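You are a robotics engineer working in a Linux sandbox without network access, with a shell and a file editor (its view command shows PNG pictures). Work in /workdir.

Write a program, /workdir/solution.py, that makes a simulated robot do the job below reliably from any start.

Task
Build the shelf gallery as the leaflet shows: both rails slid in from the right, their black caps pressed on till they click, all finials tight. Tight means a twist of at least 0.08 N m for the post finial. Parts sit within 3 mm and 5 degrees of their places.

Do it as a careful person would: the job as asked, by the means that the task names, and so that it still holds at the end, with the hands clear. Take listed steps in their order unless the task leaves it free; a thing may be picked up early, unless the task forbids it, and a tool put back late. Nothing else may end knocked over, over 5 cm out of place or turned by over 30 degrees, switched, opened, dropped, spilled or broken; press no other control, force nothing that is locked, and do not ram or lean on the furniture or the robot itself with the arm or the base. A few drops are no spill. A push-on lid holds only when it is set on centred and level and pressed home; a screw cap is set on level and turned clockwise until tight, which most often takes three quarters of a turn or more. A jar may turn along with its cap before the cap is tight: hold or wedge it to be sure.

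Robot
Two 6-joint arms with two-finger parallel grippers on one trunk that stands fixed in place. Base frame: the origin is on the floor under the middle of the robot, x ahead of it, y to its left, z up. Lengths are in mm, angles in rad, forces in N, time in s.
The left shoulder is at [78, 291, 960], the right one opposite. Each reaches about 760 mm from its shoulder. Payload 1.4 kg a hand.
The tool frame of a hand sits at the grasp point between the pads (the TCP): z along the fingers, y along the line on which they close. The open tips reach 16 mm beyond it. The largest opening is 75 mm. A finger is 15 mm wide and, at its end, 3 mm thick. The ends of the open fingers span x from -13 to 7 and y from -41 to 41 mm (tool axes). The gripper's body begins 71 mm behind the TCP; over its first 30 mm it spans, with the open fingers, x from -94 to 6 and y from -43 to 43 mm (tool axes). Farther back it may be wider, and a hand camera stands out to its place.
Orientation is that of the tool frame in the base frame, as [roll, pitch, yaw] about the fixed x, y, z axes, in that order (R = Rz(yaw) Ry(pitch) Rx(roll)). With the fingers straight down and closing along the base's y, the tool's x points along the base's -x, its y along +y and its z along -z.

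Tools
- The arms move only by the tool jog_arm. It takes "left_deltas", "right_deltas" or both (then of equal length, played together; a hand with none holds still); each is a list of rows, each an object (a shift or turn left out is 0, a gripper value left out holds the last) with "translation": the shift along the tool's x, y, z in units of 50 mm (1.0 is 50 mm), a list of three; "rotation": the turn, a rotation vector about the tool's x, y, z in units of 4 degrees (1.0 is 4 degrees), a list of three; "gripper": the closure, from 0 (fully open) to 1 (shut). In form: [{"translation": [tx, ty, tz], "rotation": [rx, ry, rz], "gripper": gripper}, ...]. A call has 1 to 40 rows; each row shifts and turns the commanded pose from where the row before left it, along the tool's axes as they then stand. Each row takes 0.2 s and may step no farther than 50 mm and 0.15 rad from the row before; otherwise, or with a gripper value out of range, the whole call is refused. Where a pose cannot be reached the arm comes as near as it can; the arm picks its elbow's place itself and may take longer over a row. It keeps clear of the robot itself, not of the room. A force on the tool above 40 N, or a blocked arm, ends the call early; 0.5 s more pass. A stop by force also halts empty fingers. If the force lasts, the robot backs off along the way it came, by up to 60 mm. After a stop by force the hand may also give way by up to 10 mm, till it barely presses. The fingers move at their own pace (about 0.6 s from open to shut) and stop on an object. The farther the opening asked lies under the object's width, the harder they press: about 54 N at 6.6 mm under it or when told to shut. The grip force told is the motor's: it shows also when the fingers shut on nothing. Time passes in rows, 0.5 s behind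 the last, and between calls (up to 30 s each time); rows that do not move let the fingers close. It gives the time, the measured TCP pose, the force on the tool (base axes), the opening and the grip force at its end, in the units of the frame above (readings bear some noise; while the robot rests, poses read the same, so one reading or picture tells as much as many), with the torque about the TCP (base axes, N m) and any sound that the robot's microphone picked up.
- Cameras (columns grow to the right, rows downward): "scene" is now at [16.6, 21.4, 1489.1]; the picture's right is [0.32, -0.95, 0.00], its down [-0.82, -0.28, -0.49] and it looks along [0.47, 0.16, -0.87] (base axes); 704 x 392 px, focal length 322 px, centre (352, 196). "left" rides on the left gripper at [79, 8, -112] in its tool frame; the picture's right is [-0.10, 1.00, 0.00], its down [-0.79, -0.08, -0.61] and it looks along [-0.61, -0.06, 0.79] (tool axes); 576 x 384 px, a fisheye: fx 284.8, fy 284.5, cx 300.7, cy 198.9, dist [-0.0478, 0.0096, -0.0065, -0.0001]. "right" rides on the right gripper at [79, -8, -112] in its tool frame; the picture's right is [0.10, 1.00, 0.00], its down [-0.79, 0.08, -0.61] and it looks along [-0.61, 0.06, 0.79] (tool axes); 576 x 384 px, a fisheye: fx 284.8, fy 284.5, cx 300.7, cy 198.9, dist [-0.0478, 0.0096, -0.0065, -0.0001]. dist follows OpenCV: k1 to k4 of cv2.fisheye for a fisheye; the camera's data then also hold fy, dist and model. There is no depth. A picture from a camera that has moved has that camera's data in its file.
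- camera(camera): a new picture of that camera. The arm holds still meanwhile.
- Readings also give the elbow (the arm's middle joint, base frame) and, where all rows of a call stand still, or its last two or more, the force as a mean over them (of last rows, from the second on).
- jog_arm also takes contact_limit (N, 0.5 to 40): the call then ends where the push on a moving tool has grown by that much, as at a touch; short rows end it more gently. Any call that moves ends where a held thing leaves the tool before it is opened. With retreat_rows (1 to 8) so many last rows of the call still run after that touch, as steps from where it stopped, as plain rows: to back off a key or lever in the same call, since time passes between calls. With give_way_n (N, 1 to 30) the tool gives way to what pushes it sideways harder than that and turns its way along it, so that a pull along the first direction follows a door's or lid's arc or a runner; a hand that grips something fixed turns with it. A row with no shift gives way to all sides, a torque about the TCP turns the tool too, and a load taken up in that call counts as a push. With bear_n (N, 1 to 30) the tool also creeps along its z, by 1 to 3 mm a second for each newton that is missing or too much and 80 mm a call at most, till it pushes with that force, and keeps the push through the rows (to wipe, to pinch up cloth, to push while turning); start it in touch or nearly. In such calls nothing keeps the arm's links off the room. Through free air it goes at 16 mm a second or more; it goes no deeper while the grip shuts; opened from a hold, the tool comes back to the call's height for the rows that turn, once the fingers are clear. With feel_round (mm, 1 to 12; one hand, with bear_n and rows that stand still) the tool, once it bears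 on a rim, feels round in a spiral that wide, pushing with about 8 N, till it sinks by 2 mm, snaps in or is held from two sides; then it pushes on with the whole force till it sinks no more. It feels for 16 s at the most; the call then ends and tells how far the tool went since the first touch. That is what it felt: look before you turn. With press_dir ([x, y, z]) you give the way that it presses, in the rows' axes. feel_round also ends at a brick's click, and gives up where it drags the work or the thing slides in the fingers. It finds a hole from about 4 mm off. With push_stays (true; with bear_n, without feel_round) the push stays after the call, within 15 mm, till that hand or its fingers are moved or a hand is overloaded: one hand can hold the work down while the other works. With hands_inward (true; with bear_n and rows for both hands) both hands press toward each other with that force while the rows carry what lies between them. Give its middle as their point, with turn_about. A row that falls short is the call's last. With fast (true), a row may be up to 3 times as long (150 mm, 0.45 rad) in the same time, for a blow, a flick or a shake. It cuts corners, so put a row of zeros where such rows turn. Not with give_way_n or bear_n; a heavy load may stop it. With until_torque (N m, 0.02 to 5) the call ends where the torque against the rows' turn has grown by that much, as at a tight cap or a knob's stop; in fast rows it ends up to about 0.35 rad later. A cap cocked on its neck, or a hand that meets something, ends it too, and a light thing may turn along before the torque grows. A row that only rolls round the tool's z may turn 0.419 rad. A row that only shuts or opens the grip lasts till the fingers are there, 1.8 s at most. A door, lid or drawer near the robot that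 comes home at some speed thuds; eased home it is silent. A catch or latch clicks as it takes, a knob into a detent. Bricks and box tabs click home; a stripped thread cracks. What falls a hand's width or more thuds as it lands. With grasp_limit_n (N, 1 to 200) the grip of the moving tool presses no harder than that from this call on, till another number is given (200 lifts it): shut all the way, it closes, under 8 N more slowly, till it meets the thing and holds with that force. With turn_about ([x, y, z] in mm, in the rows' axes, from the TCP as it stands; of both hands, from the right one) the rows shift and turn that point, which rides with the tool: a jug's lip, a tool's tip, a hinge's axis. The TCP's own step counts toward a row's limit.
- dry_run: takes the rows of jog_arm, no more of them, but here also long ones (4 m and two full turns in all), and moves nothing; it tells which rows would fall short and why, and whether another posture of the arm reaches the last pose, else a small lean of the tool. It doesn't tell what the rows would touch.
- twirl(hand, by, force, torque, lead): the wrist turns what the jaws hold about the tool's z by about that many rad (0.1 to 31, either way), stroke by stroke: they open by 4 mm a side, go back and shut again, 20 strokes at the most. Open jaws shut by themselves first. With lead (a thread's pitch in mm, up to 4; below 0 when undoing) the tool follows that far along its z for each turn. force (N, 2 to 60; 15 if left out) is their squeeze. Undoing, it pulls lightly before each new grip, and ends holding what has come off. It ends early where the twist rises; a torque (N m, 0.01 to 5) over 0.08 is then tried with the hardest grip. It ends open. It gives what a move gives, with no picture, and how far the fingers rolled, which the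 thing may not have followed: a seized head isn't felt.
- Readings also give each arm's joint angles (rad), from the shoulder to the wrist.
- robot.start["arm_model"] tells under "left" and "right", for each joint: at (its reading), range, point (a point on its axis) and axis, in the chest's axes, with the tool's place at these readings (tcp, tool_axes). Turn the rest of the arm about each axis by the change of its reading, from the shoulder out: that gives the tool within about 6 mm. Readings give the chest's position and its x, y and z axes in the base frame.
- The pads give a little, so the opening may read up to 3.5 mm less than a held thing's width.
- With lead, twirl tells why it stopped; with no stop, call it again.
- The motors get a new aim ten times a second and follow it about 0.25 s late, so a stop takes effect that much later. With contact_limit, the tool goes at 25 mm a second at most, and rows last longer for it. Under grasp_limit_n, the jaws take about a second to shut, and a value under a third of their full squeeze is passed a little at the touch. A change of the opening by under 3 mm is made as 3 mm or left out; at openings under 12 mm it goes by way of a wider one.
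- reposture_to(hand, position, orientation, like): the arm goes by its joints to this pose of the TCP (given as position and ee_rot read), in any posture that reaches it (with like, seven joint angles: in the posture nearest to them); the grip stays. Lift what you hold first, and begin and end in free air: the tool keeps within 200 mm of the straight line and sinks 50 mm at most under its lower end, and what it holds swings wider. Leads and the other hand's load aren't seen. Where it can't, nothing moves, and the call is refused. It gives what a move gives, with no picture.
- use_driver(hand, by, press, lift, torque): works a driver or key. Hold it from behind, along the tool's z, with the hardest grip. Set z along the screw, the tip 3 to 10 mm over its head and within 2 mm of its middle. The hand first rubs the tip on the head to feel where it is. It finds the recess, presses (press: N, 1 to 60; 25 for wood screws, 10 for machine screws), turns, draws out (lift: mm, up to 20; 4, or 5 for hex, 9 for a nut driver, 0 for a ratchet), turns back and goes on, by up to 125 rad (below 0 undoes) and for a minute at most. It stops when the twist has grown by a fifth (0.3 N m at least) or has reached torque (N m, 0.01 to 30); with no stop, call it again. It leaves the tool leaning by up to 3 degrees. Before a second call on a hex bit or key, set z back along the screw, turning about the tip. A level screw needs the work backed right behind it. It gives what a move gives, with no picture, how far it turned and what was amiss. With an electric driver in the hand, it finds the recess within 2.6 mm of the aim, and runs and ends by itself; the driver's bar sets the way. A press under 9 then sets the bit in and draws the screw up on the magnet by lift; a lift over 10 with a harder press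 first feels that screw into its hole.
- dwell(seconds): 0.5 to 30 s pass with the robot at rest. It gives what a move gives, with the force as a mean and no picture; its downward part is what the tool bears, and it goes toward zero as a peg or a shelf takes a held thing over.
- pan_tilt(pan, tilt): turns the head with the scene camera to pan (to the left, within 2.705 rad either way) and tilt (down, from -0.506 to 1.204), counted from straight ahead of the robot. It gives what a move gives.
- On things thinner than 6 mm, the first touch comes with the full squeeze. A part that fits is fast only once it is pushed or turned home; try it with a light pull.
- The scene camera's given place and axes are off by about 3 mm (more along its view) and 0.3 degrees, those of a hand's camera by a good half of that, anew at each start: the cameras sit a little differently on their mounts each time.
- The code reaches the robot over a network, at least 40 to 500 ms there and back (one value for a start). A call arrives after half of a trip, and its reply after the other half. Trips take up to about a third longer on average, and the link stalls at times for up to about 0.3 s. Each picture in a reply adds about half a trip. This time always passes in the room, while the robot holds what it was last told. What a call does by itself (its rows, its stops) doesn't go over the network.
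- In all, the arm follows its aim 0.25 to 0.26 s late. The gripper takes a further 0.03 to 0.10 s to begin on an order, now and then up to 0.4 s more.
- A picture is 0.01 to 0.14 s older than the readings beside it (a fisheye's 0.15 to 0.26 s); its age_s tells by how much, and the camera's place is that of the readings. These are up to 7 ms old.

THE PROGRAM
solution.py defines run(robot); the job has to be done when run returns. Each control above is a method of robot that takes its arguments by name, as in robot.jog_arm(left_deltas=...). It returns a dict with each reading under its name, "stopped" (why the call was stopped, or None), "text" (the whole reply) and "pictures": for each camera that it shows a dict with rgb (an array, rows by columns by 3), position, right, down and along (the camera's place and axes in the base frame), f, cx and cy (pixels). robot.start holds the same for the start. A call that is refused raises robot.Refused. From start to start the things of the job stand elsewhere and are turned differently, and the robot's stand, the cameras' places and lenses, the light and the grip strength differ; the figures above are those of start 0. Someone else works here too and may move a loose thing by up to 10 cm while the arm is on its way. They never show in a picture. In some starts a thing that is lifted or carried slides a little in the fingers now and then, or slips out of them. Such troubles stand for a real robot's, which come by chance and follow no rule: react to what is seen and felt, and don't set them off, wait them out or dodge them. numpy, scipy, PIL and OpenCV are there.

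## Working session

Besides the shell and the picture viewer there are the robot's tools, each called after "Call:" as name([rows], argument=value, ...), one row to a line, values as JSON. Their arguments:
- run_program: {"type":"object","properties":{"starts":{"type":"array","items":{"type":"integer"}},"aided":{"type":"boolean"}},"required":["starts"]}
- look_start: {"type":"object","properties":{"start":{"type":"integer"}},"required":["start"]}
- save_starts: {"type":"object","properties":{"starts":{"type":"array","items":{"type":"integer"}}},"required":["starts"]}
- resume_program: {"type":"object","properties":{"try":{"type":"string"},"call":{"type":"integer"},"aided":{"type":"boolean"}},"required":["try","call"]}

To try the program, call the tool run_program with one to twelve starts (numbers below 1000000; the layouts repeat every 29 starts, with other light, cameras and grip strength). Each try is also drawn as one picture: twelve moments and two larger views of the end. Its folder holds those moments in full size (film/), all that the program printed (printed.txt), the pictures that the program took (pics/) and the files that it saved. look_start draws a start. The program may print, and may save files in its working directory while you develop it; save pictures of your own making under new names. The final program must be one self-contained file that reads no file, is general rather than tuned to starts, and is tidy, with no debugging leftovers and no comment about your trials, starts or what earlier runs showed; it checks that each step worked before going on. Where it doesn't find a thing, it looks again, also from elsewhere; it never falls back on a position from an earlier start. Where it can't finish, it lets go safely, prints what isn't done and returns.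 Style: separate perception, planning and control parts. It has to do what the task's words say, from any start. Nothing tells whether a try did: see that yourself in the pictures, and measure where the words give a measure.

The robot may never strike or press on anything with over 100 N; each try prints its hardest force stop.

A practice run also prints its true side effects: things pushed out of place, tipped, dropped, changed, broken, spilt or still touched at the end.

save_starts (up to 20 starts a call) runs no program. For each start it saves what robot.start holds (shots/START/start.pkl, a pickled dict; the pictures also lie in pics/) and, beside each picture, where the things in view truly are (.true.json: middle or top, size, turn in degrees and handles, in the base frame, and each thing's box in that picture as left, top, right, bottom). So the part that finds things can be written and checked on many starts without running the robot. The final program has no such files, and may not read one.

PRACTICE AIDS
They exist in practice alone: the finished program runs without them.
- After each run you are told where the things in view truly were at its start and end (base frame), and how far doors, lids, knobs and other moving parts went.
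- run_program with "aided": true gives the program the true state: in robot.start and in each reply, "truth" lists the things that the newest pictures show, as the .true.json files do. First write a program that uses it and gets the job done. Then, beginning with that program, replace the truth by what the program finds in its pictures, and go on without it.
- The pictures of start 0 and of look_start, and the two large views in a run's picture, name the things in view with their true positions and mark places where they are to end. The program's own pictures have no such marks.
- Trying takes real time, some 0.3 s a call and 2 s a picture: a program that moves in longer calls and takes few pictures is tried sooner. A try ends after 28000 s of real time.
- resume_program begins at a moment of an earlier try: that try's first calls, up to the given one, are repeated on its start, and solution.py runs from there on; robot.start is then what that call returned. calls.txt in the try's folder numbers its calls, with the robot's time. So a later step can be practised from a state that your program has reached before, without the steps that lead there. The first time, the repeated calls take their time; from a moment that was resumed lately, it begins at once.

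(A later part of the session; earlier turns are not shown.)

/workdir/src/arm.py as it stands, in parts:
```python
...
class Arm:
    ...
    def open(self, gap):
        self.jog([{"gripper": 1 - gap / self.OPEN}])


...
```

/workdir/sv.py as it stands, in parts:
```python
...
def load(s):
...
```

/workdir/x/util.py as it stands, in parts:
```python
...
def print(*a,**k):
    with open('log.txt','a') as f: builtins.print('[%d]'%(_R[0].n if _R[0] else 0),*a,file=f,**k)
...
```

Call:
run_program(starts=[171,156,144,145,146,147,148])

```text
start 171: the program ran to its end; ended at 4219 s after 1902 calls; force stops 0; side effects: none; picture: runs/059_start171/film.png
truly, at the start (base frame, mm): oak shelf board middle [525.0, 183.0, 742.0], turned -92.0 degrees; gallery post middle [602.0, 548.0, 778.0], turned -17.0 degrees; gallery post middle [494.0, 439.0, 740.0], turned -136.0 degrees; gallery post middle [634.0, 247.0, 778.0], turned 88.0 degrees; gallery post middle [280.0, 340.0, 778.0], turned -161.0 degrees; gallery post middle [411.0, 275.0, 778.0], turned -102.0 degrees; gallery rail middle [314.0, 62.0, 750.0], turned -178.0 degrees; gallery rail middle [364.0, 64.0, 750.0], turned -178.0 degrees; post finial middle [483.0, -64.0, 740.0], turned -100.0 degrees; post finial middle [586.0, -188.0, 740.0], turned 24.0 degrees; post finial middle [440.0, -190.0, 740.0], turned 43.0 degrees; post finial middle [633.0, 18.0, 740.0], turned -171.0 degrees; post finial middle [633.0, -121.0, 740.0], turned 143.0 degrees; rail end cap middle [294.0, 404.0, 746.0], turned 175.0 degrees; rail end cap middle [344.0, 400.0, 746.0], turned 175.0 degrees; post holder middle [420.0, 530.0, 742.0], turned -69.0 degrees
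truly, at the end (base frame, mm): oak shelf board middle [521.0, 183.0, 742.0], turned -90.0 degrees; gallery post middle [476.0, 263.0, 785.0], turned -94.0 degrees; gallery post middle [476.0, 344.0, 785.0], turned -92.0 degrees; gallery post middle [476.0, 183.0, 785.0], turned 87.0 degrees; gallery post middle [475.0, 104.0, 785.0], turned -92.0 degrees; gallery post middle [475.0, 24.0, 785.0], turned -90.0 degrees; gallery rail middle [476.0, 189.0, 775.0], turned -180.0 degrees; gallery rail middle [476.0, 189.0, 807.0], turned -180.0 degrees; post finial middle [475.0, 104.0, 840.0], turned 165.0 degrees; post finial middle [476.0, 263.0, 840.0], turned -111.0 degrees; post finial middle [475.0, 24.0, 840.0], turned -179.0 degrees; post finial middle [476.0, 183.0, 840.0], turned 157.0 degrees; post finial middle [476.0, 344.0, 840.0], turned 105.0 degrees; rail end cap middle [476.0, 368.0, 775.0], turned 180.0 degrees; end cap rest middle [319.0, 402.0, 735.0], turned -95.0 degrees; post holder middle [420.0, 530.0, 742.0], turned -69.0 degrees
post 1: the post is not where it was
post 1: the post is not where it was
post 1: the post is not where it was
The shelf gallery is built.

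start 156: the program ran to its end; ended at 3662 s after 1781 calls; force stops 0; side effects: none; picture: runs/059_start156/film.png
truly, at the start (base frame, mm): oak shelf board middle [598.0, 50.0, 742.0], turned -88.0 degrees; gallery post middle [500.0, 307.0, 778.0], turned 47.0 degrees; gallery post middle [555.0, 295.0, 778.0], turned 145.0 degrees; gallery post middle [451.0, 434.0, 778.0], turned -4.0 degrees; gallery post middle [460.0, 247.0, 778.0], turned 110.0 degrees; gallery post middle [382.0, 427.0, 778.0], turned 78.0 degrees; gallery rail middle [410.0, -49.0, 750.0], turned -174.0 degrees; gallery rail middle [460.0, -44.0, 750.0], turned -174.0 degrees; post finial middle [549.0, -239.0, 740.0], turned -17.0 degrees; post finial middle [552.0, -389.0, 740.0], turned -65.0 degrees; post finial middle [660.0, -444.0, 740.0], turned 17.0 degrees; post finial middle [611.0, -231.0, 740.0], turned 174.0 degrees; post finial middle [686.0, -233.0, 740.0], turned 35.0 degrees; rail end cap middle [364.0, 322.0, 746.0], turned -172.0 degrees; rail end cap middle [414.0, 330.0, 746.0], turned -172.0 degrees; end cap rest middle [390.0, 326.0, 735.0], turned -82.0 degrees
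truly, at the end (base frame, mm): oak shelf board middle [596.0, 51.0, 742.0], turned -89.0 degrees; gallery post middle [551.0, 50.0, 785.0], turned 89.0 degrees; gallery post middle [547.0, 210.0, 785.0], turned -89.0 degrees; gallery post middle [549.0, 130.0, 785.0], turned 89.0 degrees; gallery post middle [552.0, -30.0, 785.0], turned 88.0 degrees; gallery post middle [554.0, -110.0, 785.0], turned 91.0 degrees; gallery rail middle [551.0, 56.0, 807.0], turned -179.0 degrees; gallery rail middle [551.0, 56.0, 775.0], turned -179.0 degrees; post finial middle [551.0, 50.0, 840.0], turned -170.0 degrees; post finial middle [552.0, -30.0, 840.0], turned 164.0 degrees; post finial middle [547.0, 210.0, 840.0], turned -178.0 degrees; post finial middle [554.0, -110.0, 840.0], turned 132.0 degrees; post finial middle [549.0, 130.0, 840.0], turned -180.0 degrees; rail end cap middle [546.0, 234.0, 775.0], turned -179.0 degrees; rail end cap middle [547.0, 234.0, 807.0], turned 1.0 degrees; end cap rest middle [391.0, 325.0, 735.0], turned -82.0 degrees
finial 2: the finial is not where it was
finial 1: a finial had to be drawn nearer first
The shelf gallery is built.

start 144: the program ran to its end; ended at 3664 s after 1687 calls; force stops 0; side effects: none; picture: runs/059_start144/film.png
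truly, at the start (base frame, mm): oak shelf board middle [511.0, 109.0, 742.0], turned 92.0 degrees; gallery post middle [552.0, 608.0, 778.0], turned -104.0 degrees; gallery post middle [341.0, 250.0, 778.0], turned 140.0 degrees; gallery post middle [626.0, 342.0, 778.0], turned 17.0 degrees; gallery post middle [290.0, 220.0, 778.0], turned 137.0 degrees; gallery post middle [313.0, 483.0, 778.0], turned 64.0 degrees; gallery rail middle [292.0, -45.0, 750.0], turned -175.0 degrees; gallery rail middle [342.0, -40.0, 750.0], turned -175.0 degrees; post finial middle [428.0, -170.0, 740.0], turned 124.0 degrees; post finial middle [578.0, -195.0, 740.0], turned 49.0 degrees; post finial middle [341.0, -288.0, 740.0], turned 58.0 degrees; post finial middle [649.0, -279.0, 740.0], turned 12.0 degrees; post finial middle [485.0, -347.0, 740.0], turned -91.0 degrees; rail end cap middle [260.0, 354.0, 746.0], turned -157.0 degrees; rail end cap middle [306.0, 373.0, 746.0], turned -157.0 degrees; post holder middle [450.0, 505.0, 742.0], turned -90.0 degrees
truly, at the end (base frame, mm): oak shelf board middle [510.0, 108.0, 742.0], turned 92.0 degrees; gallery post middle [551.0, 269.0, 785.0], turned -89.0 degrees; gallery post middle [555.0, 109.0, 785.0], turned 91.0 degrees; gallery post middle [553.0, 189.0, 785.0], turned -90.0 degrees; gallery post middle [560.0, -51.0, 785.0], turned 90.0 degrees; gallery post middle [558.0, 29.0, 785.0], turned 90.0 degrees; gallery rail middle [556.0, 104.0, 807.0], turned -179.0 degrees; gallery rail middle [555.0, 104.0, 775.0], turned 1.0 degrees; post finial middle [558.0, 29.0, 840.0], turned -177.0 degrees; post finial middle [553.0, 189.0, 840.0], turned -150.0 degrees; post finial middle [560.0, -51.0, 840.0],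 turned 175.0 degrees; post finial middle [551.0, 269.0, 840.0], turned 124.0 degrees; post finial middle [555.0, 109.0, 840.0], turned -170.0 degrees; rail end cap middle [560.0, -74.0, 807.0], turned -179.0 degrees; rail end cap middle [560.0, -74.0, 775.0], turned 1.0 degrees; end cap rest middle [283.0, 364.0, 735.0], turned -67.0 degrees
The shelf gallery is built.

start 145: the program ran to its end; ended at 3738 s after 1823 calls; force stops 0; side effects: none; picture: runs/059_start145/film.png
truly, at the start (base frame, mm): oak shelf board middle [568.0, 107.0, 742.0], turned -100.0 degrees; gallery post middle [630.0, 388.0, 778.0], turned 119.0 degrees; gallery post middle [767.0, 388.0, 778.0], turned -156.0 degrees; gallery post middle [359.0, 424.0, 778.0], turned 55.0 degrees; gallery post middle [467.0, 518.0, 778.0], turned 90.0 degrees; gallery post middle [519.0, 359.0, 778.0], turned 173.0 degrees; gallery rail middle [358.0, -45.0, 750.0], turned -179.0 degrees; gallery rail middle [408.0, -44.0, 750.0], turned -179.0 degrees; post finial middle [482.0, -187.0, 740.0], turned -82.0 degrees; post finial middle [525.0, -151.0, 740.0], turned 68.0 degrees; post finial middle [564.0, -239.0, 740.0], turned 49.0 degrees; post finial middle [686.0, -158.0, 740.0], turned 144.0 degrees; post finial middle [570.0, -313.0, 740.0], turned -33.0 degrees; rail end cap middle [365.0, 221.0, 746.0], turned 166.0 degrees; rail end cap middle [414.0, 209.0, 746.0], turned 166.0 degrees; post holder middle [550.0, 455.0, 742.0], turned -90.0 degrees
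truly, at the end (base frame, mm): oak shelf board middle [569.0, 108.0, 742.0], turned -101.0 degrees; gallery post middle [539.0, 195.0, 785.0], turned 77.0 degrees; gallery post middle [553.0, 274.0, 785.0], turned 77.0 degrees; gallery post middle [495.0, -41.0, 785.0], turned 79.0 degrees; gallery post middle [524.0, 116.0, 785.0], turned 77.0 degrees; gallery post middle [510.0, 37.0, 785.0], turned 78.0 degrees; gallery rail middle [526.0, 122.0, 775.0], turned 170.0 degrees; gallery rail middle [526.0, 122.0, 807.0], turned 170.0 degrees; post finial middle [495.0, -41.0, 840.0], turned -178.0 degrees; post finial middle [524.0, 116.0, 840.0], turned 169.0 degrees; post finial middle [553.0, 274.0, 840.0], turned 117.0 degrees; post finial middle [510.0, 37.0, 840.0], turned 164.0 degrees; post finial middle [539.0, 195.0, 840.0], turned 41.0 degrees; rail end cap middle [558.0, 297.0, 807.0], turned 170.0 degrees; rail end cap middle [558.0, 297.0, 775.0], turned 170.0 degrees; post holder middle [550.0, 455.0, 742.0], turned -90.0 degrees
finial 2: the finial slipped out of the fingers
finial 1: the finial slipped out of the fingers
The shelf gallery is built.

start 146: the program ran to its end; ended at 3502 s after 1651 calls; force stops 0; side effects: none; picture: runs/059_start146/film.png
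truly, at the start (base frame, mm): oak shelf board middle [526.0, 192.0, 742.0], turned -79.0 degrees; gallery post middle [374.0, 391.0, 778.0], turned -168.0 degrees; gallery post middle [349.0, 336.0, 778.0], turned 158.0 degrees; gallery post middle [255.0, 207.0, 778.0], turned 139.0 degrees; gallery post middle [354.0, 452.0, 778.0], turned 49.0 degrees; gallery post middle [270.0, 470.0, 778.0], turned 131.0 degrees; gallery rail middle [319.0, 108.0, 750.0], turned 174.0 degrees; gallery rail middle [368.0, 102.0, 750.0], turned 174.0 degrees; post finial middle [431.0, -90.0, 740.0], turned 81.0 degrees; post finial middle [483.0, -140.0, 740.0], turned 43.0 degrees; post finial middle [387.0, -192.0, 740.0], turned -51.0 degrees; post finial middle [589.0, -124.0, 740.0], turned 175.0 degrees; post finial middle [690.0, -74.0, 740.0], turned -161.0 degrees; rail end cap middle [266.0, 392.0, 746.0], turned -174.0 degrees; rail end cap middle [315.0, 397.0, 746.0], turned -174.0 degrees; rail rest middle [344.0, 101.0, 740.0], turned -96.0 degrees
truly, at the end (base frame, mm): oak shelf board middle [526.0, 194.0, 742.0], turned -79.0 degrees; gallery post middle [512.0, 28.0, 785.0], turned -79.0 degrees; gallery post middle [482.0, 185.0, 785.0], turned 99.0 degrees; gallery post middle [467.0, 264.0, 785.0], turned -80.0 degrees; gallery post middle [452.0, 342.0, 785.0], turned -81.0 degrees; gallery post middle [497.0, 107.0, 785.0], turned 98.0 degrees; gallery rail middle [481.0, 191.0, 775.0], turned -169.0 degrees; gallery rail middle [481.0, 191.0, 807.0], turned -169.0 degrees; post finial middle [497.0, 107.0, 840.0], turned -159.0 degrees; post finial middle [482.0, 185.0, 840.0], turned -163.0 degrees; post finial middle [512.0, 28.0, 840.0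], turned 154.0 degrees; post finial middle [467.0, 264.0, 840.0], turned -129.0 degrees; post finial middle [452.0, 342.0, 840.0], turned 135.0 degrees; rail end cap middle [448.0, 366.0, 775.0], turned -169.0 degrees; rail end cap middle [447.0, 366.0, 807.0], turned -169.0 degrees; end cap rest middle [295.0, 394.0, 735.0], turned -84.0 degrees
finial 2: the finial is not in the hand as thought
finial 1: the finial slipped out of the fingers
The shelf gallery is built.

start 147: the program ran to its end; ended at 3505 s after 1518 calls; force stops 0; side effects: none; picture: runs/059_start147/film.png
truly, at the start (base frame, mm): oak shelf board middle [496.0, 101.0, 742.0], turned -88.0 degrees; gallery post middle [627.0, 537.0, 778.0], turned -15.0 degrees; gallery post middle [316.0, 470.0, 778.0], turned 167.0 degrees; gallery post middle [681.0, 294.0, 778.0], turned 57.0 degrees; gallery post middle [614.0, 240.0, 778.0], turned 91.0 degrees; gallery post middle [372.0, 545.0, 778.0], turned 124.0 degrees; gallery rail middle [311.0, 53.0, 750.0], turned 178.0 degrees; gallery rail middle [361.0, 51.0, 750.0], turned 178.0 degrees; post finial middle [458.0, -147.0, 740.0], turned -153.0 degrees; post finial middle [410.0, -274.0, 740.0], turned -3.0 degrees; post finial middle [515.0, -267.0, 740.0], turned -170.0 degrees; post finial middle [619.0, -62.0, 740.0], turned 94.0 degrees; post finial middle [553.0, -326.0, 746.0], turned 81.0 degrees; rail end cap middle [328.0, 363.0, 746.0], turned 168.0 degrees; rail end cap middle [377.0, 352.0, 746.0], turned 168.0 degrees; end cap rest middle [354.0, 357.0, 735.0], turned -102.0 degrees
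truly, at the end (base frame, mm): oak shelf board middle [493.0, 103.0, 742.0], turned -88.0 degrees; gallery post middle [445.0, 182.0, 785.0], turned -89.0 degrees; gallery post middle [450.0, 21.0, 785.0], turned 90.0 degrees; gallery post middle [443.0, 261.0, 785.0], turned 88.0 degrees; gallery post middle [448.0, 101.0, 785.0], turned 89.0 degrees; gallery post middle [453.0, -58.0, 785.0], turned 92.0 degrees; gallery rail middle [448.0, 107.0, 807.0], turned -178.0 degrees; gallery rail middle [448.0, 106.0, 775.0], turned -178.0 degrees; post finial middle [448.0, 101.0, 840.0], turned 150.0 degrees; post finial middle [453.0, -58.0, 840.0], turned -103.0 degrees; post finial middle [443.0, 261.0, 840.0], turned -100.0 degrees; post finial middle [445.0, 182.0, 840.0], turned -131.0 degrees; post finial middle [450.0, 21.0, 840.0], turned 121.0 degrees; rail end cap middle [443.0, 284.0, 775.0], turned 2.0 degrees; rail end cap middle [443.0, 286.0, 807.0], turned 2.0 degrees; end cap rest middle [352.0, 357.0, 735.0], turned -102.0 degrees
The shelf gallery is built.

start 148: the program ran to its end; ended at 4393 s after 2028 calls; force stops 0; side effects: none; picture: runs/059_start148/film.png
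truly, at the start (base frame, mm): oak shelf board middle [509.0, 91.0, 742.0], turned 108.0 degrees; gallery post middle [470.0, 643.0, 778.0], turned 118.0 degrees; gallery post middle [674.0, 308.0, 778.0], turned -33.0 degrees; gallery post middle [589.0, 553.0, 778.0], turned -81.0 degrees; gallery post middle [531.0, 551.0, 778.0], turned -156.0 degrees; gallery post middle [659.0, 464.0, 778.0], turned -26.0 degrees; gallery rail middle [267.0, 29.0, 750.0], turned -172.0 degrees; gallery rail middle [316.0, 37.0, 750.0], turned -172.0 degrees; post finial middle [360.0, -185.0, 740.0], turned -54.0 degrees; post finial middle [348.0, -278.0, 740.0], turned -41.0 degrees; post finial middle [370.0, -336.0, 740.0], turned 174.0 degrees; post finial middle [463.0, -265.0, 740.0], turned 178.0 degrees; post finial middle [439.0, -304.0, 740.0], turned -10.0 degrees; rail end cap middle [270.0, 354.0, 746.0], turned -160.0 degrees; rail end cap middle [317.0, 371.0, 746.0], turned -160.0 degrees; end cap rest middle [295.0, 363.0, 735.0], turned -70.0 degrees
truly, at the end (base frame, mm): oak shelf board middle [510.0, 90.0, 742.0], turned 107.0 degrees; gallery post middle [553.0, 103.0, 785.0], turned 105.0 degrees; gallery post middle [601.0, -49.0, 785.0], turned -74.0 degrees; gallery post middle [529.0, 180.0, 785.0], turned -74.0 degrees; gallery post middle [577.0, 27.0, 785.0], turned 104.0 degrees; gallery post middle [505.0, 256.0, 785.0], turned -72.0 degrees; gallery rail middle [554.0, 99.0, 807.0], turned -163.0 degrees; gallery rail middle [554.0, 98.0, 775.0], turned -162.0 degrees; post finial middle [577.0, 27.0, 840.0], turned -130.0 degrees; post finial middle [601.0, -49.0, 840.0], turned 174.0 degrees; post finial middle [505.0, 256.0,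 840.0], turned -125.0 degrees; post finial middle [529.0, 180.0, 840.0], turned -151.0 degrees; post finial middle [553.0, 103.0, 840.0], turned 173.0 degrees; rail end cap middle [608.0, -72.0, 775.0], turned -162.0 degrees; rail end cap middle [607.0, -71.0, 807.0], turned -163.0 degrees; end cap rest middle [299.0, 363.0, 735.0], turned -70.0 degrees
lower rail: the board is not where it was
lower rail: the board is not where it was
finial 1: the fingers missed the finial
finial 2: the finial is not in the hand as thought
The shelf gallery is built.
```

View /workdir/runs/059_start171/film.png

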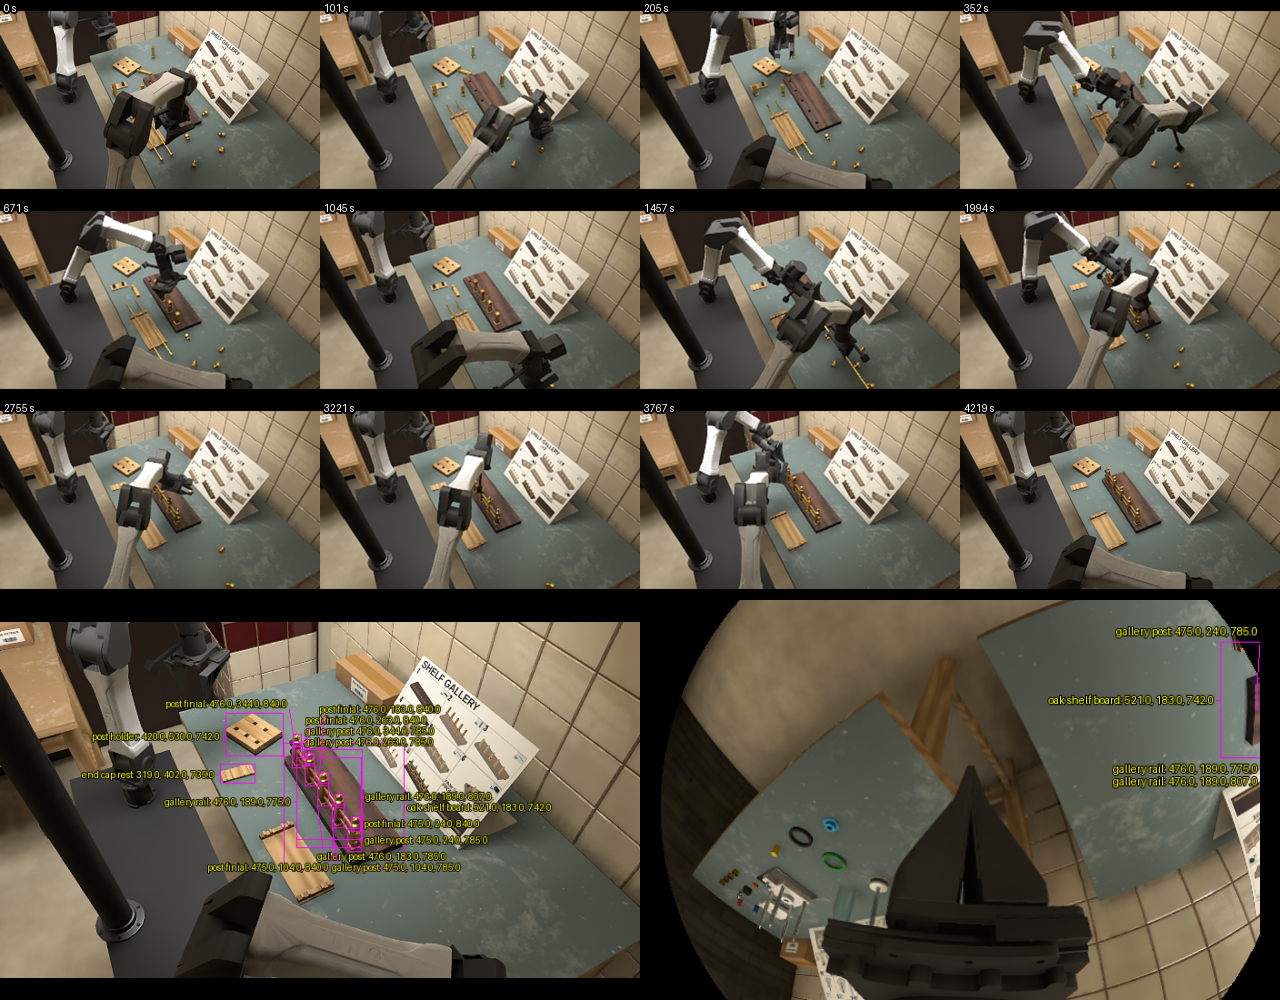

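```bash
cd /workdir && ls runs/059_start171 runs/059_start171/film | head -50
cp solution.py solution_059.py
```

```text
runs/059_start171:
calls.txt
film
film.png
pics
printed.txt
solution.py

runs/059_start171/film:
00_0s.png
01_101s.png
02_205s.png
03_352s.png
04_671s.png
05_1045s.png
06_1457s.png
07_1994s.png
08_2755s.png
09_3221s.png
10_3767s.png
11_4219s.png
```

```bash
cd /workdir && head -5 runs/059_start171/calls.txt; grep -c . runs/059_start171/calls.txt; grep -i "snap\|heard\|thud" runs/059_start171/calls.txt | head; ls runs/059_start171/pics | tail -12; ls runs/059_start171/pics | wc -l; du -sh runs; df -h /workdir | tail -1
```

```text
1 3.8 s jog_arm
2 7.7 s jog_arm
3 8.0 s camera
4 10.7 s jog_arm
5 11.1 s camera
1901
949_right.json
949_right.png
953_left.json
953_left.png
954_right.json
954_right.png
969_right.json
969_right.png
970_right.json
970_right.png
978_right.json
978_right.png
432
5.6G	runs
/dev/vda        252G  7.2G   74G   9% /
```

```bash
cd /workdir && cat src/fitting.py
```

```text
# ----------------------------------------------------------------------------
# Control: fitting each kind of part
# ----------------------------------------------------------------------------
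CAP_FORCES = (6, 14, 17, 20, 23)
FINIAL_GRIP, FINIAL_TWIST = 35.0, 0.14
SEATED = 2.0


class Fitter(Handler):
    """A `frame` is the board's pose as one arm finds it."""

    def fit_post(self, seat):
        """The tenon's corner goes in first, is drawn into the socket's corner, and the post is then set upright."""
        frame, post = self.board.pose, self.seated(seat)
        if post is not None and seat.out(post.local) < SEATED:
            return
        arm = self.fetch(seat, lambda room: rate_grasps(room, GRASPS[POST], [frame @ seat.pose]))
        post, home = arm.held, seat.at(0, self.best_spin(arm, seat, (0, math.pi), (0, 40)))

        def tool(corner, tilt, inset, height):
            R = rot_exp(np.cross(UP, unit(corner)) * math.radians(tilt))
            return frame @ home @ pose(R, corner * (6.1 - inset) + UP * (TENON + height) - R @ corner * 5.7) @ inverse(post.local)

        corners = vec((1, 1, 0), (1, -1, 0), (-1, 1, 0), (-1, -1, 0))
        stages = [np.array([tool(c, 8, 3.5, height) for c in corners]) for height in (0, 25)]
        corner = corners[rate_tools(self.room(arm, alone=True), stages, arm.gap, 0.0).argmin()]
        self.travel(arm, tool(corner, 8, 3.5, 25))
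        arm.settle(tool(corner, 8, 3.5, 9), 1.5, 2, pace=0.25)
        frame = self.gauge(arm, apply(frame @ home, [UP * (TENON + h) for h in (2, 14, 35)]), UP, 1.4)
        inward, foot = (frame @ home)[:3, :3] @ unit(corner), apply(frame @ home, UP * TENON)
        with self.entering(arm, seat):
            arm.settle(tool(corner, 8, 3.5, 3), 1.0, 4)
            arm.press(Push(tool(corner, 8, 3.5, -1), -3 * UP, foot), Push(tool(corner, 8, 0, -3), 3 * inward - 3 * UP, foot),
                      Push(tool(corner, 0, 0.4, -8), inward - 3 * UP, foot), pause=4)
            print('   post in', d6(frame @ home, post.pose))  # DEV
            if seat.out(inverse(frame) @ post.pose) > TENON - 3:
                arm.feel(Push(tool(corner, 0, 0.4, -3), -3 * UP, foot), 5.0)
            arm.press(*[Push(tool(corner, 0, 0.4, -TENON), -force * UP, foot) for force in (8, 2)], pause=2)
            print('   post', d6(frame @ home, post.pose))  # DEV
            if seat.out(inverse(frame) @ post.pose) > 8:
                raise Setback("the post did not go into its socket")
        self.let_go(arm, POST_WIDTH + FINGER_ROOM, 0.0)
        if self.inspect(arm, post) > SEATED:
            raise Setback("the post stands proud of its socket")

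    def fit_rail(self, seat):
        """A hand threads the rail through the first posts, lets go, and pushes it home by its head."""
        arm = None if self.seated(seat) else self.thread_rail(seat)
        for _ in range(4):
            arm = self.push_home(seat, SEATED, arm)
            if arm is None:
                return
        raise Setback("the rail does not go home")

    def push_home(self, seat, tolerance, observer=None):
        """Pushes on a rail's head if it is seen to stand out by more than the tolerance; returns the arm that did."""
        rail = self.seated(seat)
        nearest = min(self.arms.values(), key=lambda arm: np.linalg.norm(rail.pose[:3, 3] - ARM_BASE[arm.side]))
        out = self.inspect(observer or nearest, rail)
        if out < tolerance:
            return None
        stages = [left for left in (150, 75) if left < out - 20] + [0]
        arm, pushes = self.poise(rail, [out] + stages)
        for start, end, left in zip(pushes, pushes[1:], stages):
            self.slide(arm, start.tool, end.tool)
            self.place(rail, left)
        arm.press(pushes[-1].times(4))
        arm.relax()
        arm.move(shifted(arm.pose, -12 * pushes[-1].wrench[:3]), 0.3)
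        arm.move(plan_standoff(self.room(arm), arm.pose, arm.gap), 0.3)
        return arm

    def thread_rail(self, seat):
        """Two posts bear the rail when it is let go; beyond them it finds the holes better by itself."""
        frame, before_post = self.board.pose, RAIL_LENGTH - RAIL_HEAD
        stages = (before_post + 10, before_post - 151)
        arm = self.fetch(seat, lambda room: rate_grasps(room, GRASPS[RAIL], [frame @ seat.at(out) for out in stages]))
        rail, spin = arm.held, self.best_spin(arm, seat, np.radians(ALL_ROUND), stages)

        def tool(out):
            return frame @ seat.at(out, spin) @ inverse(rail.local)

        self.travel(arm, tool(before_post + 30))
        arm.settle(tool(before_post + 14), 1.5, 2, pace=0.25)
        frame = self.gauge(arm, apply(frame @ seat.pose, [UP * (RAIL_HEAD - d) for d in (2, 14, 40)]), frame[:3, 0])
        self.make_way(arm, [tool(out) for out in np.linspace(*stages, 6)])
        with self.entering(arm, seat):
            arm.settle(tool(before_post + 4), 1.0, 4)
            self.slide(arm, tool(before_post + 4), tool(stages[1]))
            holes = apply(frame @ seat.pose, [UP * (RAIL_HEAD + d) for d in (-20, 8, 88)])
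            frame = self.gauge(arm, holes, frame[:3, 0], 2.5)
            print('   threaded', apply(inverse(rail.pose) @ frame @ seat.pose, [UP * (RAIL_HEAD + d) for d in (8, 88)]))  # DEV
            if np.abs(apply(inverse(rail.pose) @ frame @ seat.pose, [UP * (RAIL_HEAD + d) for d in (8, 88)])[:, :2]).max() > 7:
                raise Astray("the rail missed a post's hole")
        self.let_go(arm, 26.0, seat.out(inverse(frame) @ rail.pose))
        return arm

    def slide(self, arm, start, end):
        """Pushes a rail along in steps too short to move the board; where it sticks, eases off and feels round."""
        way = unit((end - start)[:3, 3])
        for share in np.linspace(0, 1, int(pose_gap(start, end)[0] / 12) + 2)[1:]:
            T = blend(start, end, share)
            for radius in (2.0, 4.0, 6.0, None):
                arm.press(Push(T, 0.4 * way), pace=0.25)
                lag = (T - arm.pose)[:3, 3] @ way
                if lag < 7:
                    break
                print('   slide', d6(T, arm.pose), 'lag %.1f' % lag, arm.force, share)  # DEV
                if radius is None:
                    raise Astray("the rail does not slide")
                arm.move(shifted(T, -(lag + 8) * way), 0.25)
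                arm.feel(Push(shifted(T, -lag * way), 0.7 * way), radius)
            arm.trim(shifted(T, -lag * way))

    def poise(self, rail, outs):
        """Brings the shut fingers of the handier arm behind a rail's head.

        Returns that arm, and pushes of 1 N on the head with the rail so far out."""
        way = self.board.pose[:3, :3] @ -rail.seat.way
        heads = [(self.board.pose @ rail.seat.at(out))[:3, 3] - UP * out / 80 for out in [outs[0] + 12] + outs]
        plans = [(*plan_prod(self.room(arm, [rail], alone=True), heads, way, 6.0), arm) for arm in self.arms.values()]
        cost, tools, arm = min(plans, key=lambda plan: plan[0])
        if not np.isfinite(cost):
            raise Setback("no way to push on the rail's head")
        self.make_way(arm, tools)
        self.travel(arm, plan_standoff(self.room(arm, alone=True), tools[0], 0.0), 0.0)
        believed = self.board.pose
        local = self.gauge(arm, np.array(heads[1:2])) @ inverse(believed)
        arm.settle(local @ tools[0], 1.0, 4, pace=0.25)
        return arm, [Push(local @ T, way, apply(local, head)) for T, head in zip(tools[1:], heads[1:])]

    @contextlib.contextmanager
    def holding(self, arm, rail):
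        """While the arm grips a seated rail. Yields a push of 1 N that keeps it home and bears down on it a little."""
        way, gap = self.board.pose[:3, :3] @ -rail.seat.way, RAIL_WIDTH + FINGER_ROOM
        T = plan_hold(self.room(arm, [rail]), rail, CAP_FORCES[1] * way)
        if T is None:
            raise Setback("no way to hold the rail")
        grasp = inverse(rail.pose) @ T
        self.travel(arm, plan_standoff(self.room(arm, alone=True), T, gap), gap)
        found = self.gauge(arm, apply(rail.pose, [UP * grasp[2, 3]])) @ rail.local
        arm.settle(found @ grasp, 1.0, 4, pace=0.25)
        try:
            arm.grip()
            print('   hold', grasp[2, 3], 'lean %.0f' % math.degrees(math.acos(-T[2, 2])), d6(found @ grasp, arm.pose), arm.gap)  # DEV
            if abs(arm.gap - RAIL_WIDTH) > 2.5:
                raise Setback("the fingers missed the rail")
            yield Push(found @ grasp, way - 0.25 * UP, apply(found, UP * grasp[2, 3]))
        finally:
            self.let_go(arm, gap)

    def fit_cap(self, seat):
        """One hand slips the cap over the rail's tip and presses till it snaps, while the other holds the rail."""
        frame, rail = self.board.pose, self.seated(RAIL_SEATS[CAP_SEATS.index(seat)])
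        way, stages = frame[:3, :3] @ seat.way, (0, CAP_DEPTH + 20)
        arm = self.fetch(seat, lambda room: rate_pressing(room, GRASPS[CAP], [frame @ seat.at(out) for out in stages],
                                                          -CAP_FORCES[1] * way), ["left" if way[1] > 0 else "right"])
        cap, spin = arm.held, self.best_spin(arm, seat, np.radians(ALL_ROUND), stages, -CAP_FORCES[1] * way)

        def tool(out):
            return frame @ seat.at(out, spin) @ inverse(cap.local)

        def over_tip():
            return seat.out(inverse(frame) @ cap.pose) < CAP_DEPTH - 5

        self.travel(arm, tool(CAP_DEPTH + 20))
        arm.settle(tool(CAP_DEPTH + 9), 1.5, 2, pace=0.25)
        frame = self.gauge(arm, apply(frame @ seat.pose, np.vstack([ring(3, CAP_DEPTH + d, 3) for d in (1, 8)])), way)
        with self.holding(arm.partner, rail) as backing:
            arm.partner.press(backing.times(3))
            with self.entering(arm, seat):
                arm.settle(tool(CAP_DEPTH + 3), 0.6, 6)
                arm.press(Push(tool(6), -0.3 * way), pace=0.1)
                print('   slipped on', d6(tool(0), arm.pose), over_tip(), 'backing', d6(backing.tool, arm.partner.pose))  # DEV
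                if not over_tip():
                    arm.feel(Push(tool(CAP_DEPTH - 3), -way), 5.0)
                    arm.press(Push(tool(3), -way))
                if not over_tip():
                    raise Setback("the cap does not go over the rail's tip")
                self.squeeze(arm, Push(tool(0), -way, apply(frame @ seat.pose, UP * CAP_DEPTH)), backing)
            self.fast.add(seat)
            self.let_go(arm, 30.0, 0.0)

    def squeeze(self, arm, pressing, backing):
        """Presses ever harder, against the other hand, till a snap is heard."""
        backer, snaps, trouble = arm.partner, arm.snaps, "the cap did not snap on"
        try:
            for wanted in CAP_FORCES:
                force = min(wanted, arm.strongest(pressing))
                counter = min(wanted + 3, backer.strongest(backing) * wanted / min(wanted, CAP_FORCES[1]))
                arm.press_against(pressing.times(force), backing.times(counter))
                print('   pressed %.1f %.1f' % (force, counter), (arm.pose - pressing.tool)[:3, 3] @ self.board.pose[:3, :3], (backer.pose - backing.tool)[:3, 3] @ self.board.pose[:3, :3], arm.force @ self.board.pose[:3, :3], backer.force @ self.board.pose[:3, :3])  # DEV
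                if force < wanted and arm.snaps == snaps:
                    arm.bear(pressing.wrench[:3], wanted)
                    print('   borne', wanted, (arm.pose - pressing.tool)[:3, 3] @ self.board.pose[:3, :3], (backer.pose - backing.tool)[:3, 3] @ self.board.pose[:3, :3], arm.force @ self.board.pose[:3, :3], backer.force @ self.board.pose[:3, :3])  # DEV
                if arm.snaps > snaps or pose_gap(backer.pose, backing.tool)[0] > 20:
                    break
            for share in (0.6, 0.3, 0):
                arm.press_against(pressing.times(share * force), backing.times(share * (counter - 3) + 3))
        except Setback as setback:
            trouble = str(setback)
        if arm.snaps == snaps:
            raise Setback(trouble)

    def fit_finial(self, seat):
        """The finial is set on its stud, screwed down in strokes, and tried again once it is seen to be down."""
        if self.seated(seat) is None:
            self.set_on_stud(seat)
        finial, post = self.seated(seat), self.seated(POST_SEATS[FINIAL_SEATS.index(seat)])
        rooms = {side: self.room(arm, [finial, post], alone=True) for side, arm in self.arms.items()}
        side, stroke = plan_stroke(rooms, self.board.pose @ seat.pose)
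        if side is None:
            raise Setback("no way to turn the finial")
        arm = self.arms[side]
        print('   stroke', side, 8 * len(stroke) - 8, 'lean %.0f' % math.degrees(math.acos(-stroke[0][2, 2])))  # DEV
        self.screw(arm, finial, stroke)
        if self.inspect(arm, finial) > SEATED:
            raise Setback("the finial is not down on its post")

    def set_on_stud(self, seat):
        """The finial first touches the stud's top off centre: it is over the stud once it comes to rest lower than that."""
        frame, stages, top = self.board.pose, (THREAD_LENGTH, 35), STUD_TOP - POST_TOP
        arm = self.fetch(seat, lambda room: rate_grasps(room, GRASPS[FINIAL], [frame @ seat.at(THREAD_LENGTH)]))
        finial, spin = arm.held, self.best_spin(arm, seat, np.radians(ALL_ROUND), stages)

        def tool(out, aside=0.0):
            T = frame @ seat.at(out, spin) @ inverse(finial.local)
            return shifted(T, aside * unit(np.cross(UP, T[:3, :3] @ arm.model.mount[:3, 3])))

        def bearing(aside=0.0):
            return Push(tool(THREAD_LENGTH - 1.5, aside), -1.5 * UP, apply(frame @ seat.pose, 8 * UP))

        def lower(aside=0.0):
            arm.move(shifted(arm.pose, UP * max((tool(14) - arm.pose)[2, 3], 0)), 0.25)
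            arm.settle(tool(12.5, aside), 0.7, 5)
            arm.press(bearing(aside), pace=0.15, pause=3)

        self.travel(arm, tool(35))
        arm.settle(tool(16), 1.5, 2, pace=0.25)
        points = apply(frame @ seat.pose, np.vstack([ring(5, h, 3) for h in (7, 14)]))
        frame = self.gauge(arm, points, UP)
        with self.entering(arm, seat):
            lower(5.0)
            on_top, too_high = arm.pose[2, 3], seat.out(inverse(frame) @ finial.pose) - top
            print('   on top', too_high)  # DEV
            self.mend_depth(arm, too_high)
            for attempt in range(4):
                lower()
                if on_top - arm.pose[2, 3] < 1.3 and attempt:
                    arm.feel(bearing(), 2.5 + 1.5 * attempt)
                sunk, on_top = on_top - arm.pose[2, 3], max(on_top, arm.pose[2, 3])
                frame = self.gauge(arm, points, UP)
                off = (inverse(frame @ seat.pose) @ finial.pose)[:3, 3]
                print('   set on', off, 'sunk %.1f' % sunk)  # DEV
                if 1.3 < sunk < 5.5 and np.hypot(*off[:2]) < 4.5:
                    break
            else:
                raise Setback("the finial does not go over its stud")
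        self.let_go(arm, FINIAL_WIDTH + FINGER_ROOM, THREAD_LENGTH)

    @staticmethod
    def mend_depth(arm, too_high):
        """A touch has shown the held part lower than believed. Much of that is put down to its distance from the camera."""
        sight = unit(arm.held.middle - (arm.pose @ arm.model.mount)[:3, 3])
        arm.held.pose = shifted(arm.held.pose, sight * (too_high - np.clip(too_high, -1.5, 1.5)) / max(-sight[2], 0.6))

    def screw(self, arm, finial, stroke):
        """Turns a finial down its thread, and on till two strokes in a row end at once at the twist that counts as tight.

        The grip is so light that the fingers slip before the thread comes to harm."""
        seat, gap = finial.seat, FINIAL_WIDTH + FINGER_ROOM
        tools = self.board.pose @ seat.pose @ stroke
        self.make_way(arm, tools)
        self.travel(arm, plan_standoff(self.room(arm, alone=True), tools[0], gap), gap)
        centre = self.gauge(arm, apply(self.board.pose @ seat.pose, [10 * UP])) @ seat.pose
        tools, axis = centre @ stroke, apply(centre, 10 * UP)
        tools = tools[joint_margin(arm.model.rough_joints(tools)) > 0.01]
        if len(tools) < 2:
            raise Setback("no way to turn the finial")
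        step = pose_gap(tools[0], tools[1])[1] / (2 * math.pi)
        turns, needed, stops = 0.0, max(seat.out(finial.local), 0) / THREAD_PITCH + 0.1, 0
        while stops < 2:
            if turns > needed + 4:
                raise Astray("the finial does not get tight")
            off = arm.settle(tools[0], 1.0, 4, pace=0.25)
            if 6 < off < 13 and len(tools) > 3:
                print('   shortened', off, len(tools), np.degrees(arm.q))  # DEV
                tools = tools[len(tools) // 5 + 1:]
                off = arm.settle(tools[0], 1.0, 4, pace=0.25)
            if off > 6:
                raise Astray("the fingers are held off the finial")
            before = d6(tools[0], arm.pose)[:3]  # DEV
            arm.grip(FINIAL_GRIP if turns < needed + 2 else 200.0)
            if abs(arm.gap - FINIAL_WIDTH) > 3.5:
                raise Astray("the fingers missed the finial")
            after = d6(tools[0], arm.pose)[:3]  # DEV
            pushes = [Push(T, -1.5 * UP * (turns < 1), axis) for T in tools[1:]]
            if turns < needed - step:
                stopped = arm.turn(pushes[:math.ceil((needed - turns) / step)])
            else:
                stopped = arm.turn(pushes, until_torque=FINIAL_TWIST)
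            reached = np.argmin([pose_gap(T, arm.pose)[1] for T in tools])
            turns, stops = turns + max(reached, 1) * step, (stops + 1) * (stopped and reached <= 4)
            if turns > needed - step or turns < 0.5 or off > 3: print('   turned %.2f' % turns, stopped, before, after, d6(tools[reached], arm.pose)[:3], arm.gap, arm.reply[arm.side + '_torque'])  # DEV
            self.place(finial, max(needed - turns, 0) * THREAD_PITCH)
            arm.relax()
            arm.open(gap)
            if stops < 2:
                arm.glide([arm.aim_for(arm.joints_for(T)) for T in tools[reached::-1]])
        arm.move(plan_standoff(self.room(arm), arm.pose, gap), 0.25)
```

```bash
cd /workdir && python - <<'E'
import json,glob,os,numpy as np,cv2
def proj(j,P):
    pos=np.array(j['position']);R=np.array([j['right'],j['down'],j['along']])
    c=R@(np.array(P)-pos)
    if 'dist' in j:
        r=np.hypot(c[0],c[1]);th=np.arctan2(r,c[2]);k=j['dist'];td=th*(1+k[0]*th**2+k[1]*th**4+k[2]*th**6+k[3]*th**8)
        return np.array([j['f']*td*c[0]/r+j['cx'],j.get('fy',j['f'])*td*c[1]/r+j['cy']]),np.linalg.norm(c),th
    return np.array([j['f']*c[0]/c[2]+j['cx'],j['f']*c[1]/c[2]+j['cy']]),np.linalg.norm(c),np.arctan2(np.hypot(c[0],c[1]),c[2])
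fs=sorted(glob.glob('runs/059_start171/pics/*.json'),key=lambda f:int(os.path.basename(f).split('_')[0]))
print(json.load(open(fs[-1])))
for f in fs[-40:]:
    j=json.load(open(f));print(os.path.basename(f),[np.round(x,1) for x in proj(j,[476,368,790])])
E
```

```text
{'position': [355.9, 44.3, 984.1], 'right': [-0.584, 0.8092, 0.0653], 'down': [0.5679, 0.3499, 0.745], 'along': [0.5801, 0.4722, -0.6638], 'f': 284.8, 'cx': 300.7, 'cy': 198.9, 'fy': 284.5, 'dist': [-0.0478, 0.0096, -0.0065, -0.0001], 'model': 'fisheye', 'age_s': 0.153}
1384_right.json [array([118.1, 193.4]), np.float64(279.3), np.float64(0.7)]
1388_left.json [array([ 126.3, -132.3]), np.float64(119.9), np.float64(1.7)]
1389_right.json [array([117.3, 193.4]), np.float64(279.0), np.float64(0.7)]
1404_right.json [array([118.2, 193.9]), np.float64(275.4), np.float64(0.7)]
1405_right.json [array([118.2, 193.9]), np.float64(275.4), np.float64(0.7)]
1417_left.json [array([275.4, 247.8]), np.float64(350.1), np.float64(0.2)]
1519_left.json [array([567.9,  72.6]), np.float64(219.6), np.float64(1.1)]
1523_right.json [array([589.4, 258. ]), np.float64(616.3), np.float64(1.1)]
1545_right.json [array([ 357.6, -162. ]), np.float64(729.1), np.float64(1.5)]
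1564_right.json [array([347.1,  63.4]), np.float64(239.8), np.float64(0.5)]
1568_left.json [array([263.2, 163.5]), np.float64(319.6), np.float64(0.2)]
1572_left.json [array([261.5, 163.7]), np.float64(318.2), np.float64(0.2)]
1573_right.json [array([346.6,  64. ]), np.float64(239.7), np.float64(0.5)]
1586_right.json [array([346.6,  64.1]), np.float64(238.5), np.float64(0.5)]
1590_left.json [array([262. , 163.9]), np.float64(318.4), np.float64(0.2)]
1594_left.json [array([260.8, 164.5]), np.float64(317.7), np.float64(0.2)]
1595_right.json [array([346.7,  64.2]), np.float64(238.4), np.float64(0.5)]
1603_right.json [array([346.9,  64.8]), np.float64(235.5), np.float64(0.5)]
1607_left.json [array([261.1, 164.4]), np.float64(316.8), np.float64(0.2)]
1611_left.json [array([260.2, 165.5]), np.float64(315.8), np.float64(0.2)]
1612_right.json [array([346.9,  64.8]), np.float64(235.3), np.float64(0.5)]
1622_left.json [array([264.6, 201.6]), np.float64(291.3), np.float64(0.1)]
1735_left.json [array([436.4, -36.7]), np.float64(109.0), np.float64(1.0)]
1739_right.json [array([581.9, -10.4]), np.float64(661.5), np.float64(1.9)]
1761_left.json [array([-22.7, 111.6]), np.float64(573.1), np.float64(1.3)]
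1776_left.json [array([320.8,  52.3]), np.float64(119.9), np.float64(0.5)]
1780_right.json [array([304.3, -15.9]), np.float64(299.2), np.float64(0.8)]
1784_right.json [array([290.9,  30.6]), np.float64(291.0), np.float64(0.6)]
1785_left.json [array([321.8,  52.9]), np.float64(119.8), np.float64(0.5)]
1800_left.json [array([325.5,  68.3]), np.float64(115.6), np.float64(0.5)]
1804_right.json [array([291.7,  32. ]), np.float64(290.9), np.float64(0.6)]
1805_left.json [array([325.5,  68.5]), np.float64(115.6), np.float64(0.5)]
1817_left.json [array([277.1, 136.9]), np.float64(245.3), np.float64(0.2)]
1921_left.json [array([356.4,  63.8]), np.float64(176.4), np.float64(0.5)]
1925_left.json [array([659.8, 149.2]), np.float64(369.2), np.float64(1.8)]
1932_right.json [array([468.5,  53.2]), np.float64(489.1), np.float64(0.8)]
1945_left.json [array([603.2,  85.7]), np.float64(393.1), np.float64(1.2)]
1952_right.json [array([522.6,  42.1]), np.float64(457.1), np.float64(1.0)]
1966_left.json [array([475.6, 148.6]), np.float64(399.5), np.float64(0.7)]
1971_left.json [array([433.2, 226.1]), np.float64(396.1), np.float64(0.5)]
```

```bash
cd /workdir && cat > chk.py <<'E'
"""python chk.py RUN : for each start, crops of the last pictures that show the caps (true positions given by hand or from the board)."""
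import json,glob,os,sys,numpy as np,cv2
def proj(j,P):
    pos=np.array(j['position']);R=np.array([j['right'],j['down'],j['along']])
    c=R@(np.array(P)-pos)
    r=np.hypot(c[0],c[1]);th=np.arctan2(r,c[2])
    if 'dist' in j:
        k=j['dist'];td=th*(1+k[0]*th**2+k[1]*th**4+k[2]*th**6+k[3]*th**8)
        return np.array([j['f']*td*c[0]/r+j['cx'],j.get('fy',j['f'])*td*c[1]/r+j['cy']]),np.linalg.norm(c),th
    return np.array([j['f']*c[0]/c[2]+j['cx'],j['f']*c[1]/c[2]+j['cy']]),np.linalg.norm(c),th
d=sys.argv[1];P=[float(x) for x in sys.argv[2:5]];n=int(sys.argv[5]) if len(sys.argv)>5 else 4
fs=sorted(glob.glob(d+'/pics/*.json'),key=lambda f:int(os.path.basename(f).split('_')[0]))
out=[]
for f in fs[::-1]:
    j=json.load(open(f));(u,v),r,th=proj(j,P)
    if th<0.7 and r<420 and 60<v<330:
        im=cv2.imread(f[:-5]+'.png');h=int(70*284/r)
        c=cv2.getRectSubPix(im,(2*h,2*h),(u,v));c=cv2.resize(c,(300,300),interpolation=cv2.INTER_CUBIC)
        cv2.putText(c,os.path.basename(f)[:-5],(3,14),0,0.5,(0,255,255),1);out.append(c)
        if len(out)==n:break
cv2.imwrite('v/chk.png',np.hstack(out))
E
python chk.py runs/059_start171 476 368 790
```

```text
(no output)
```

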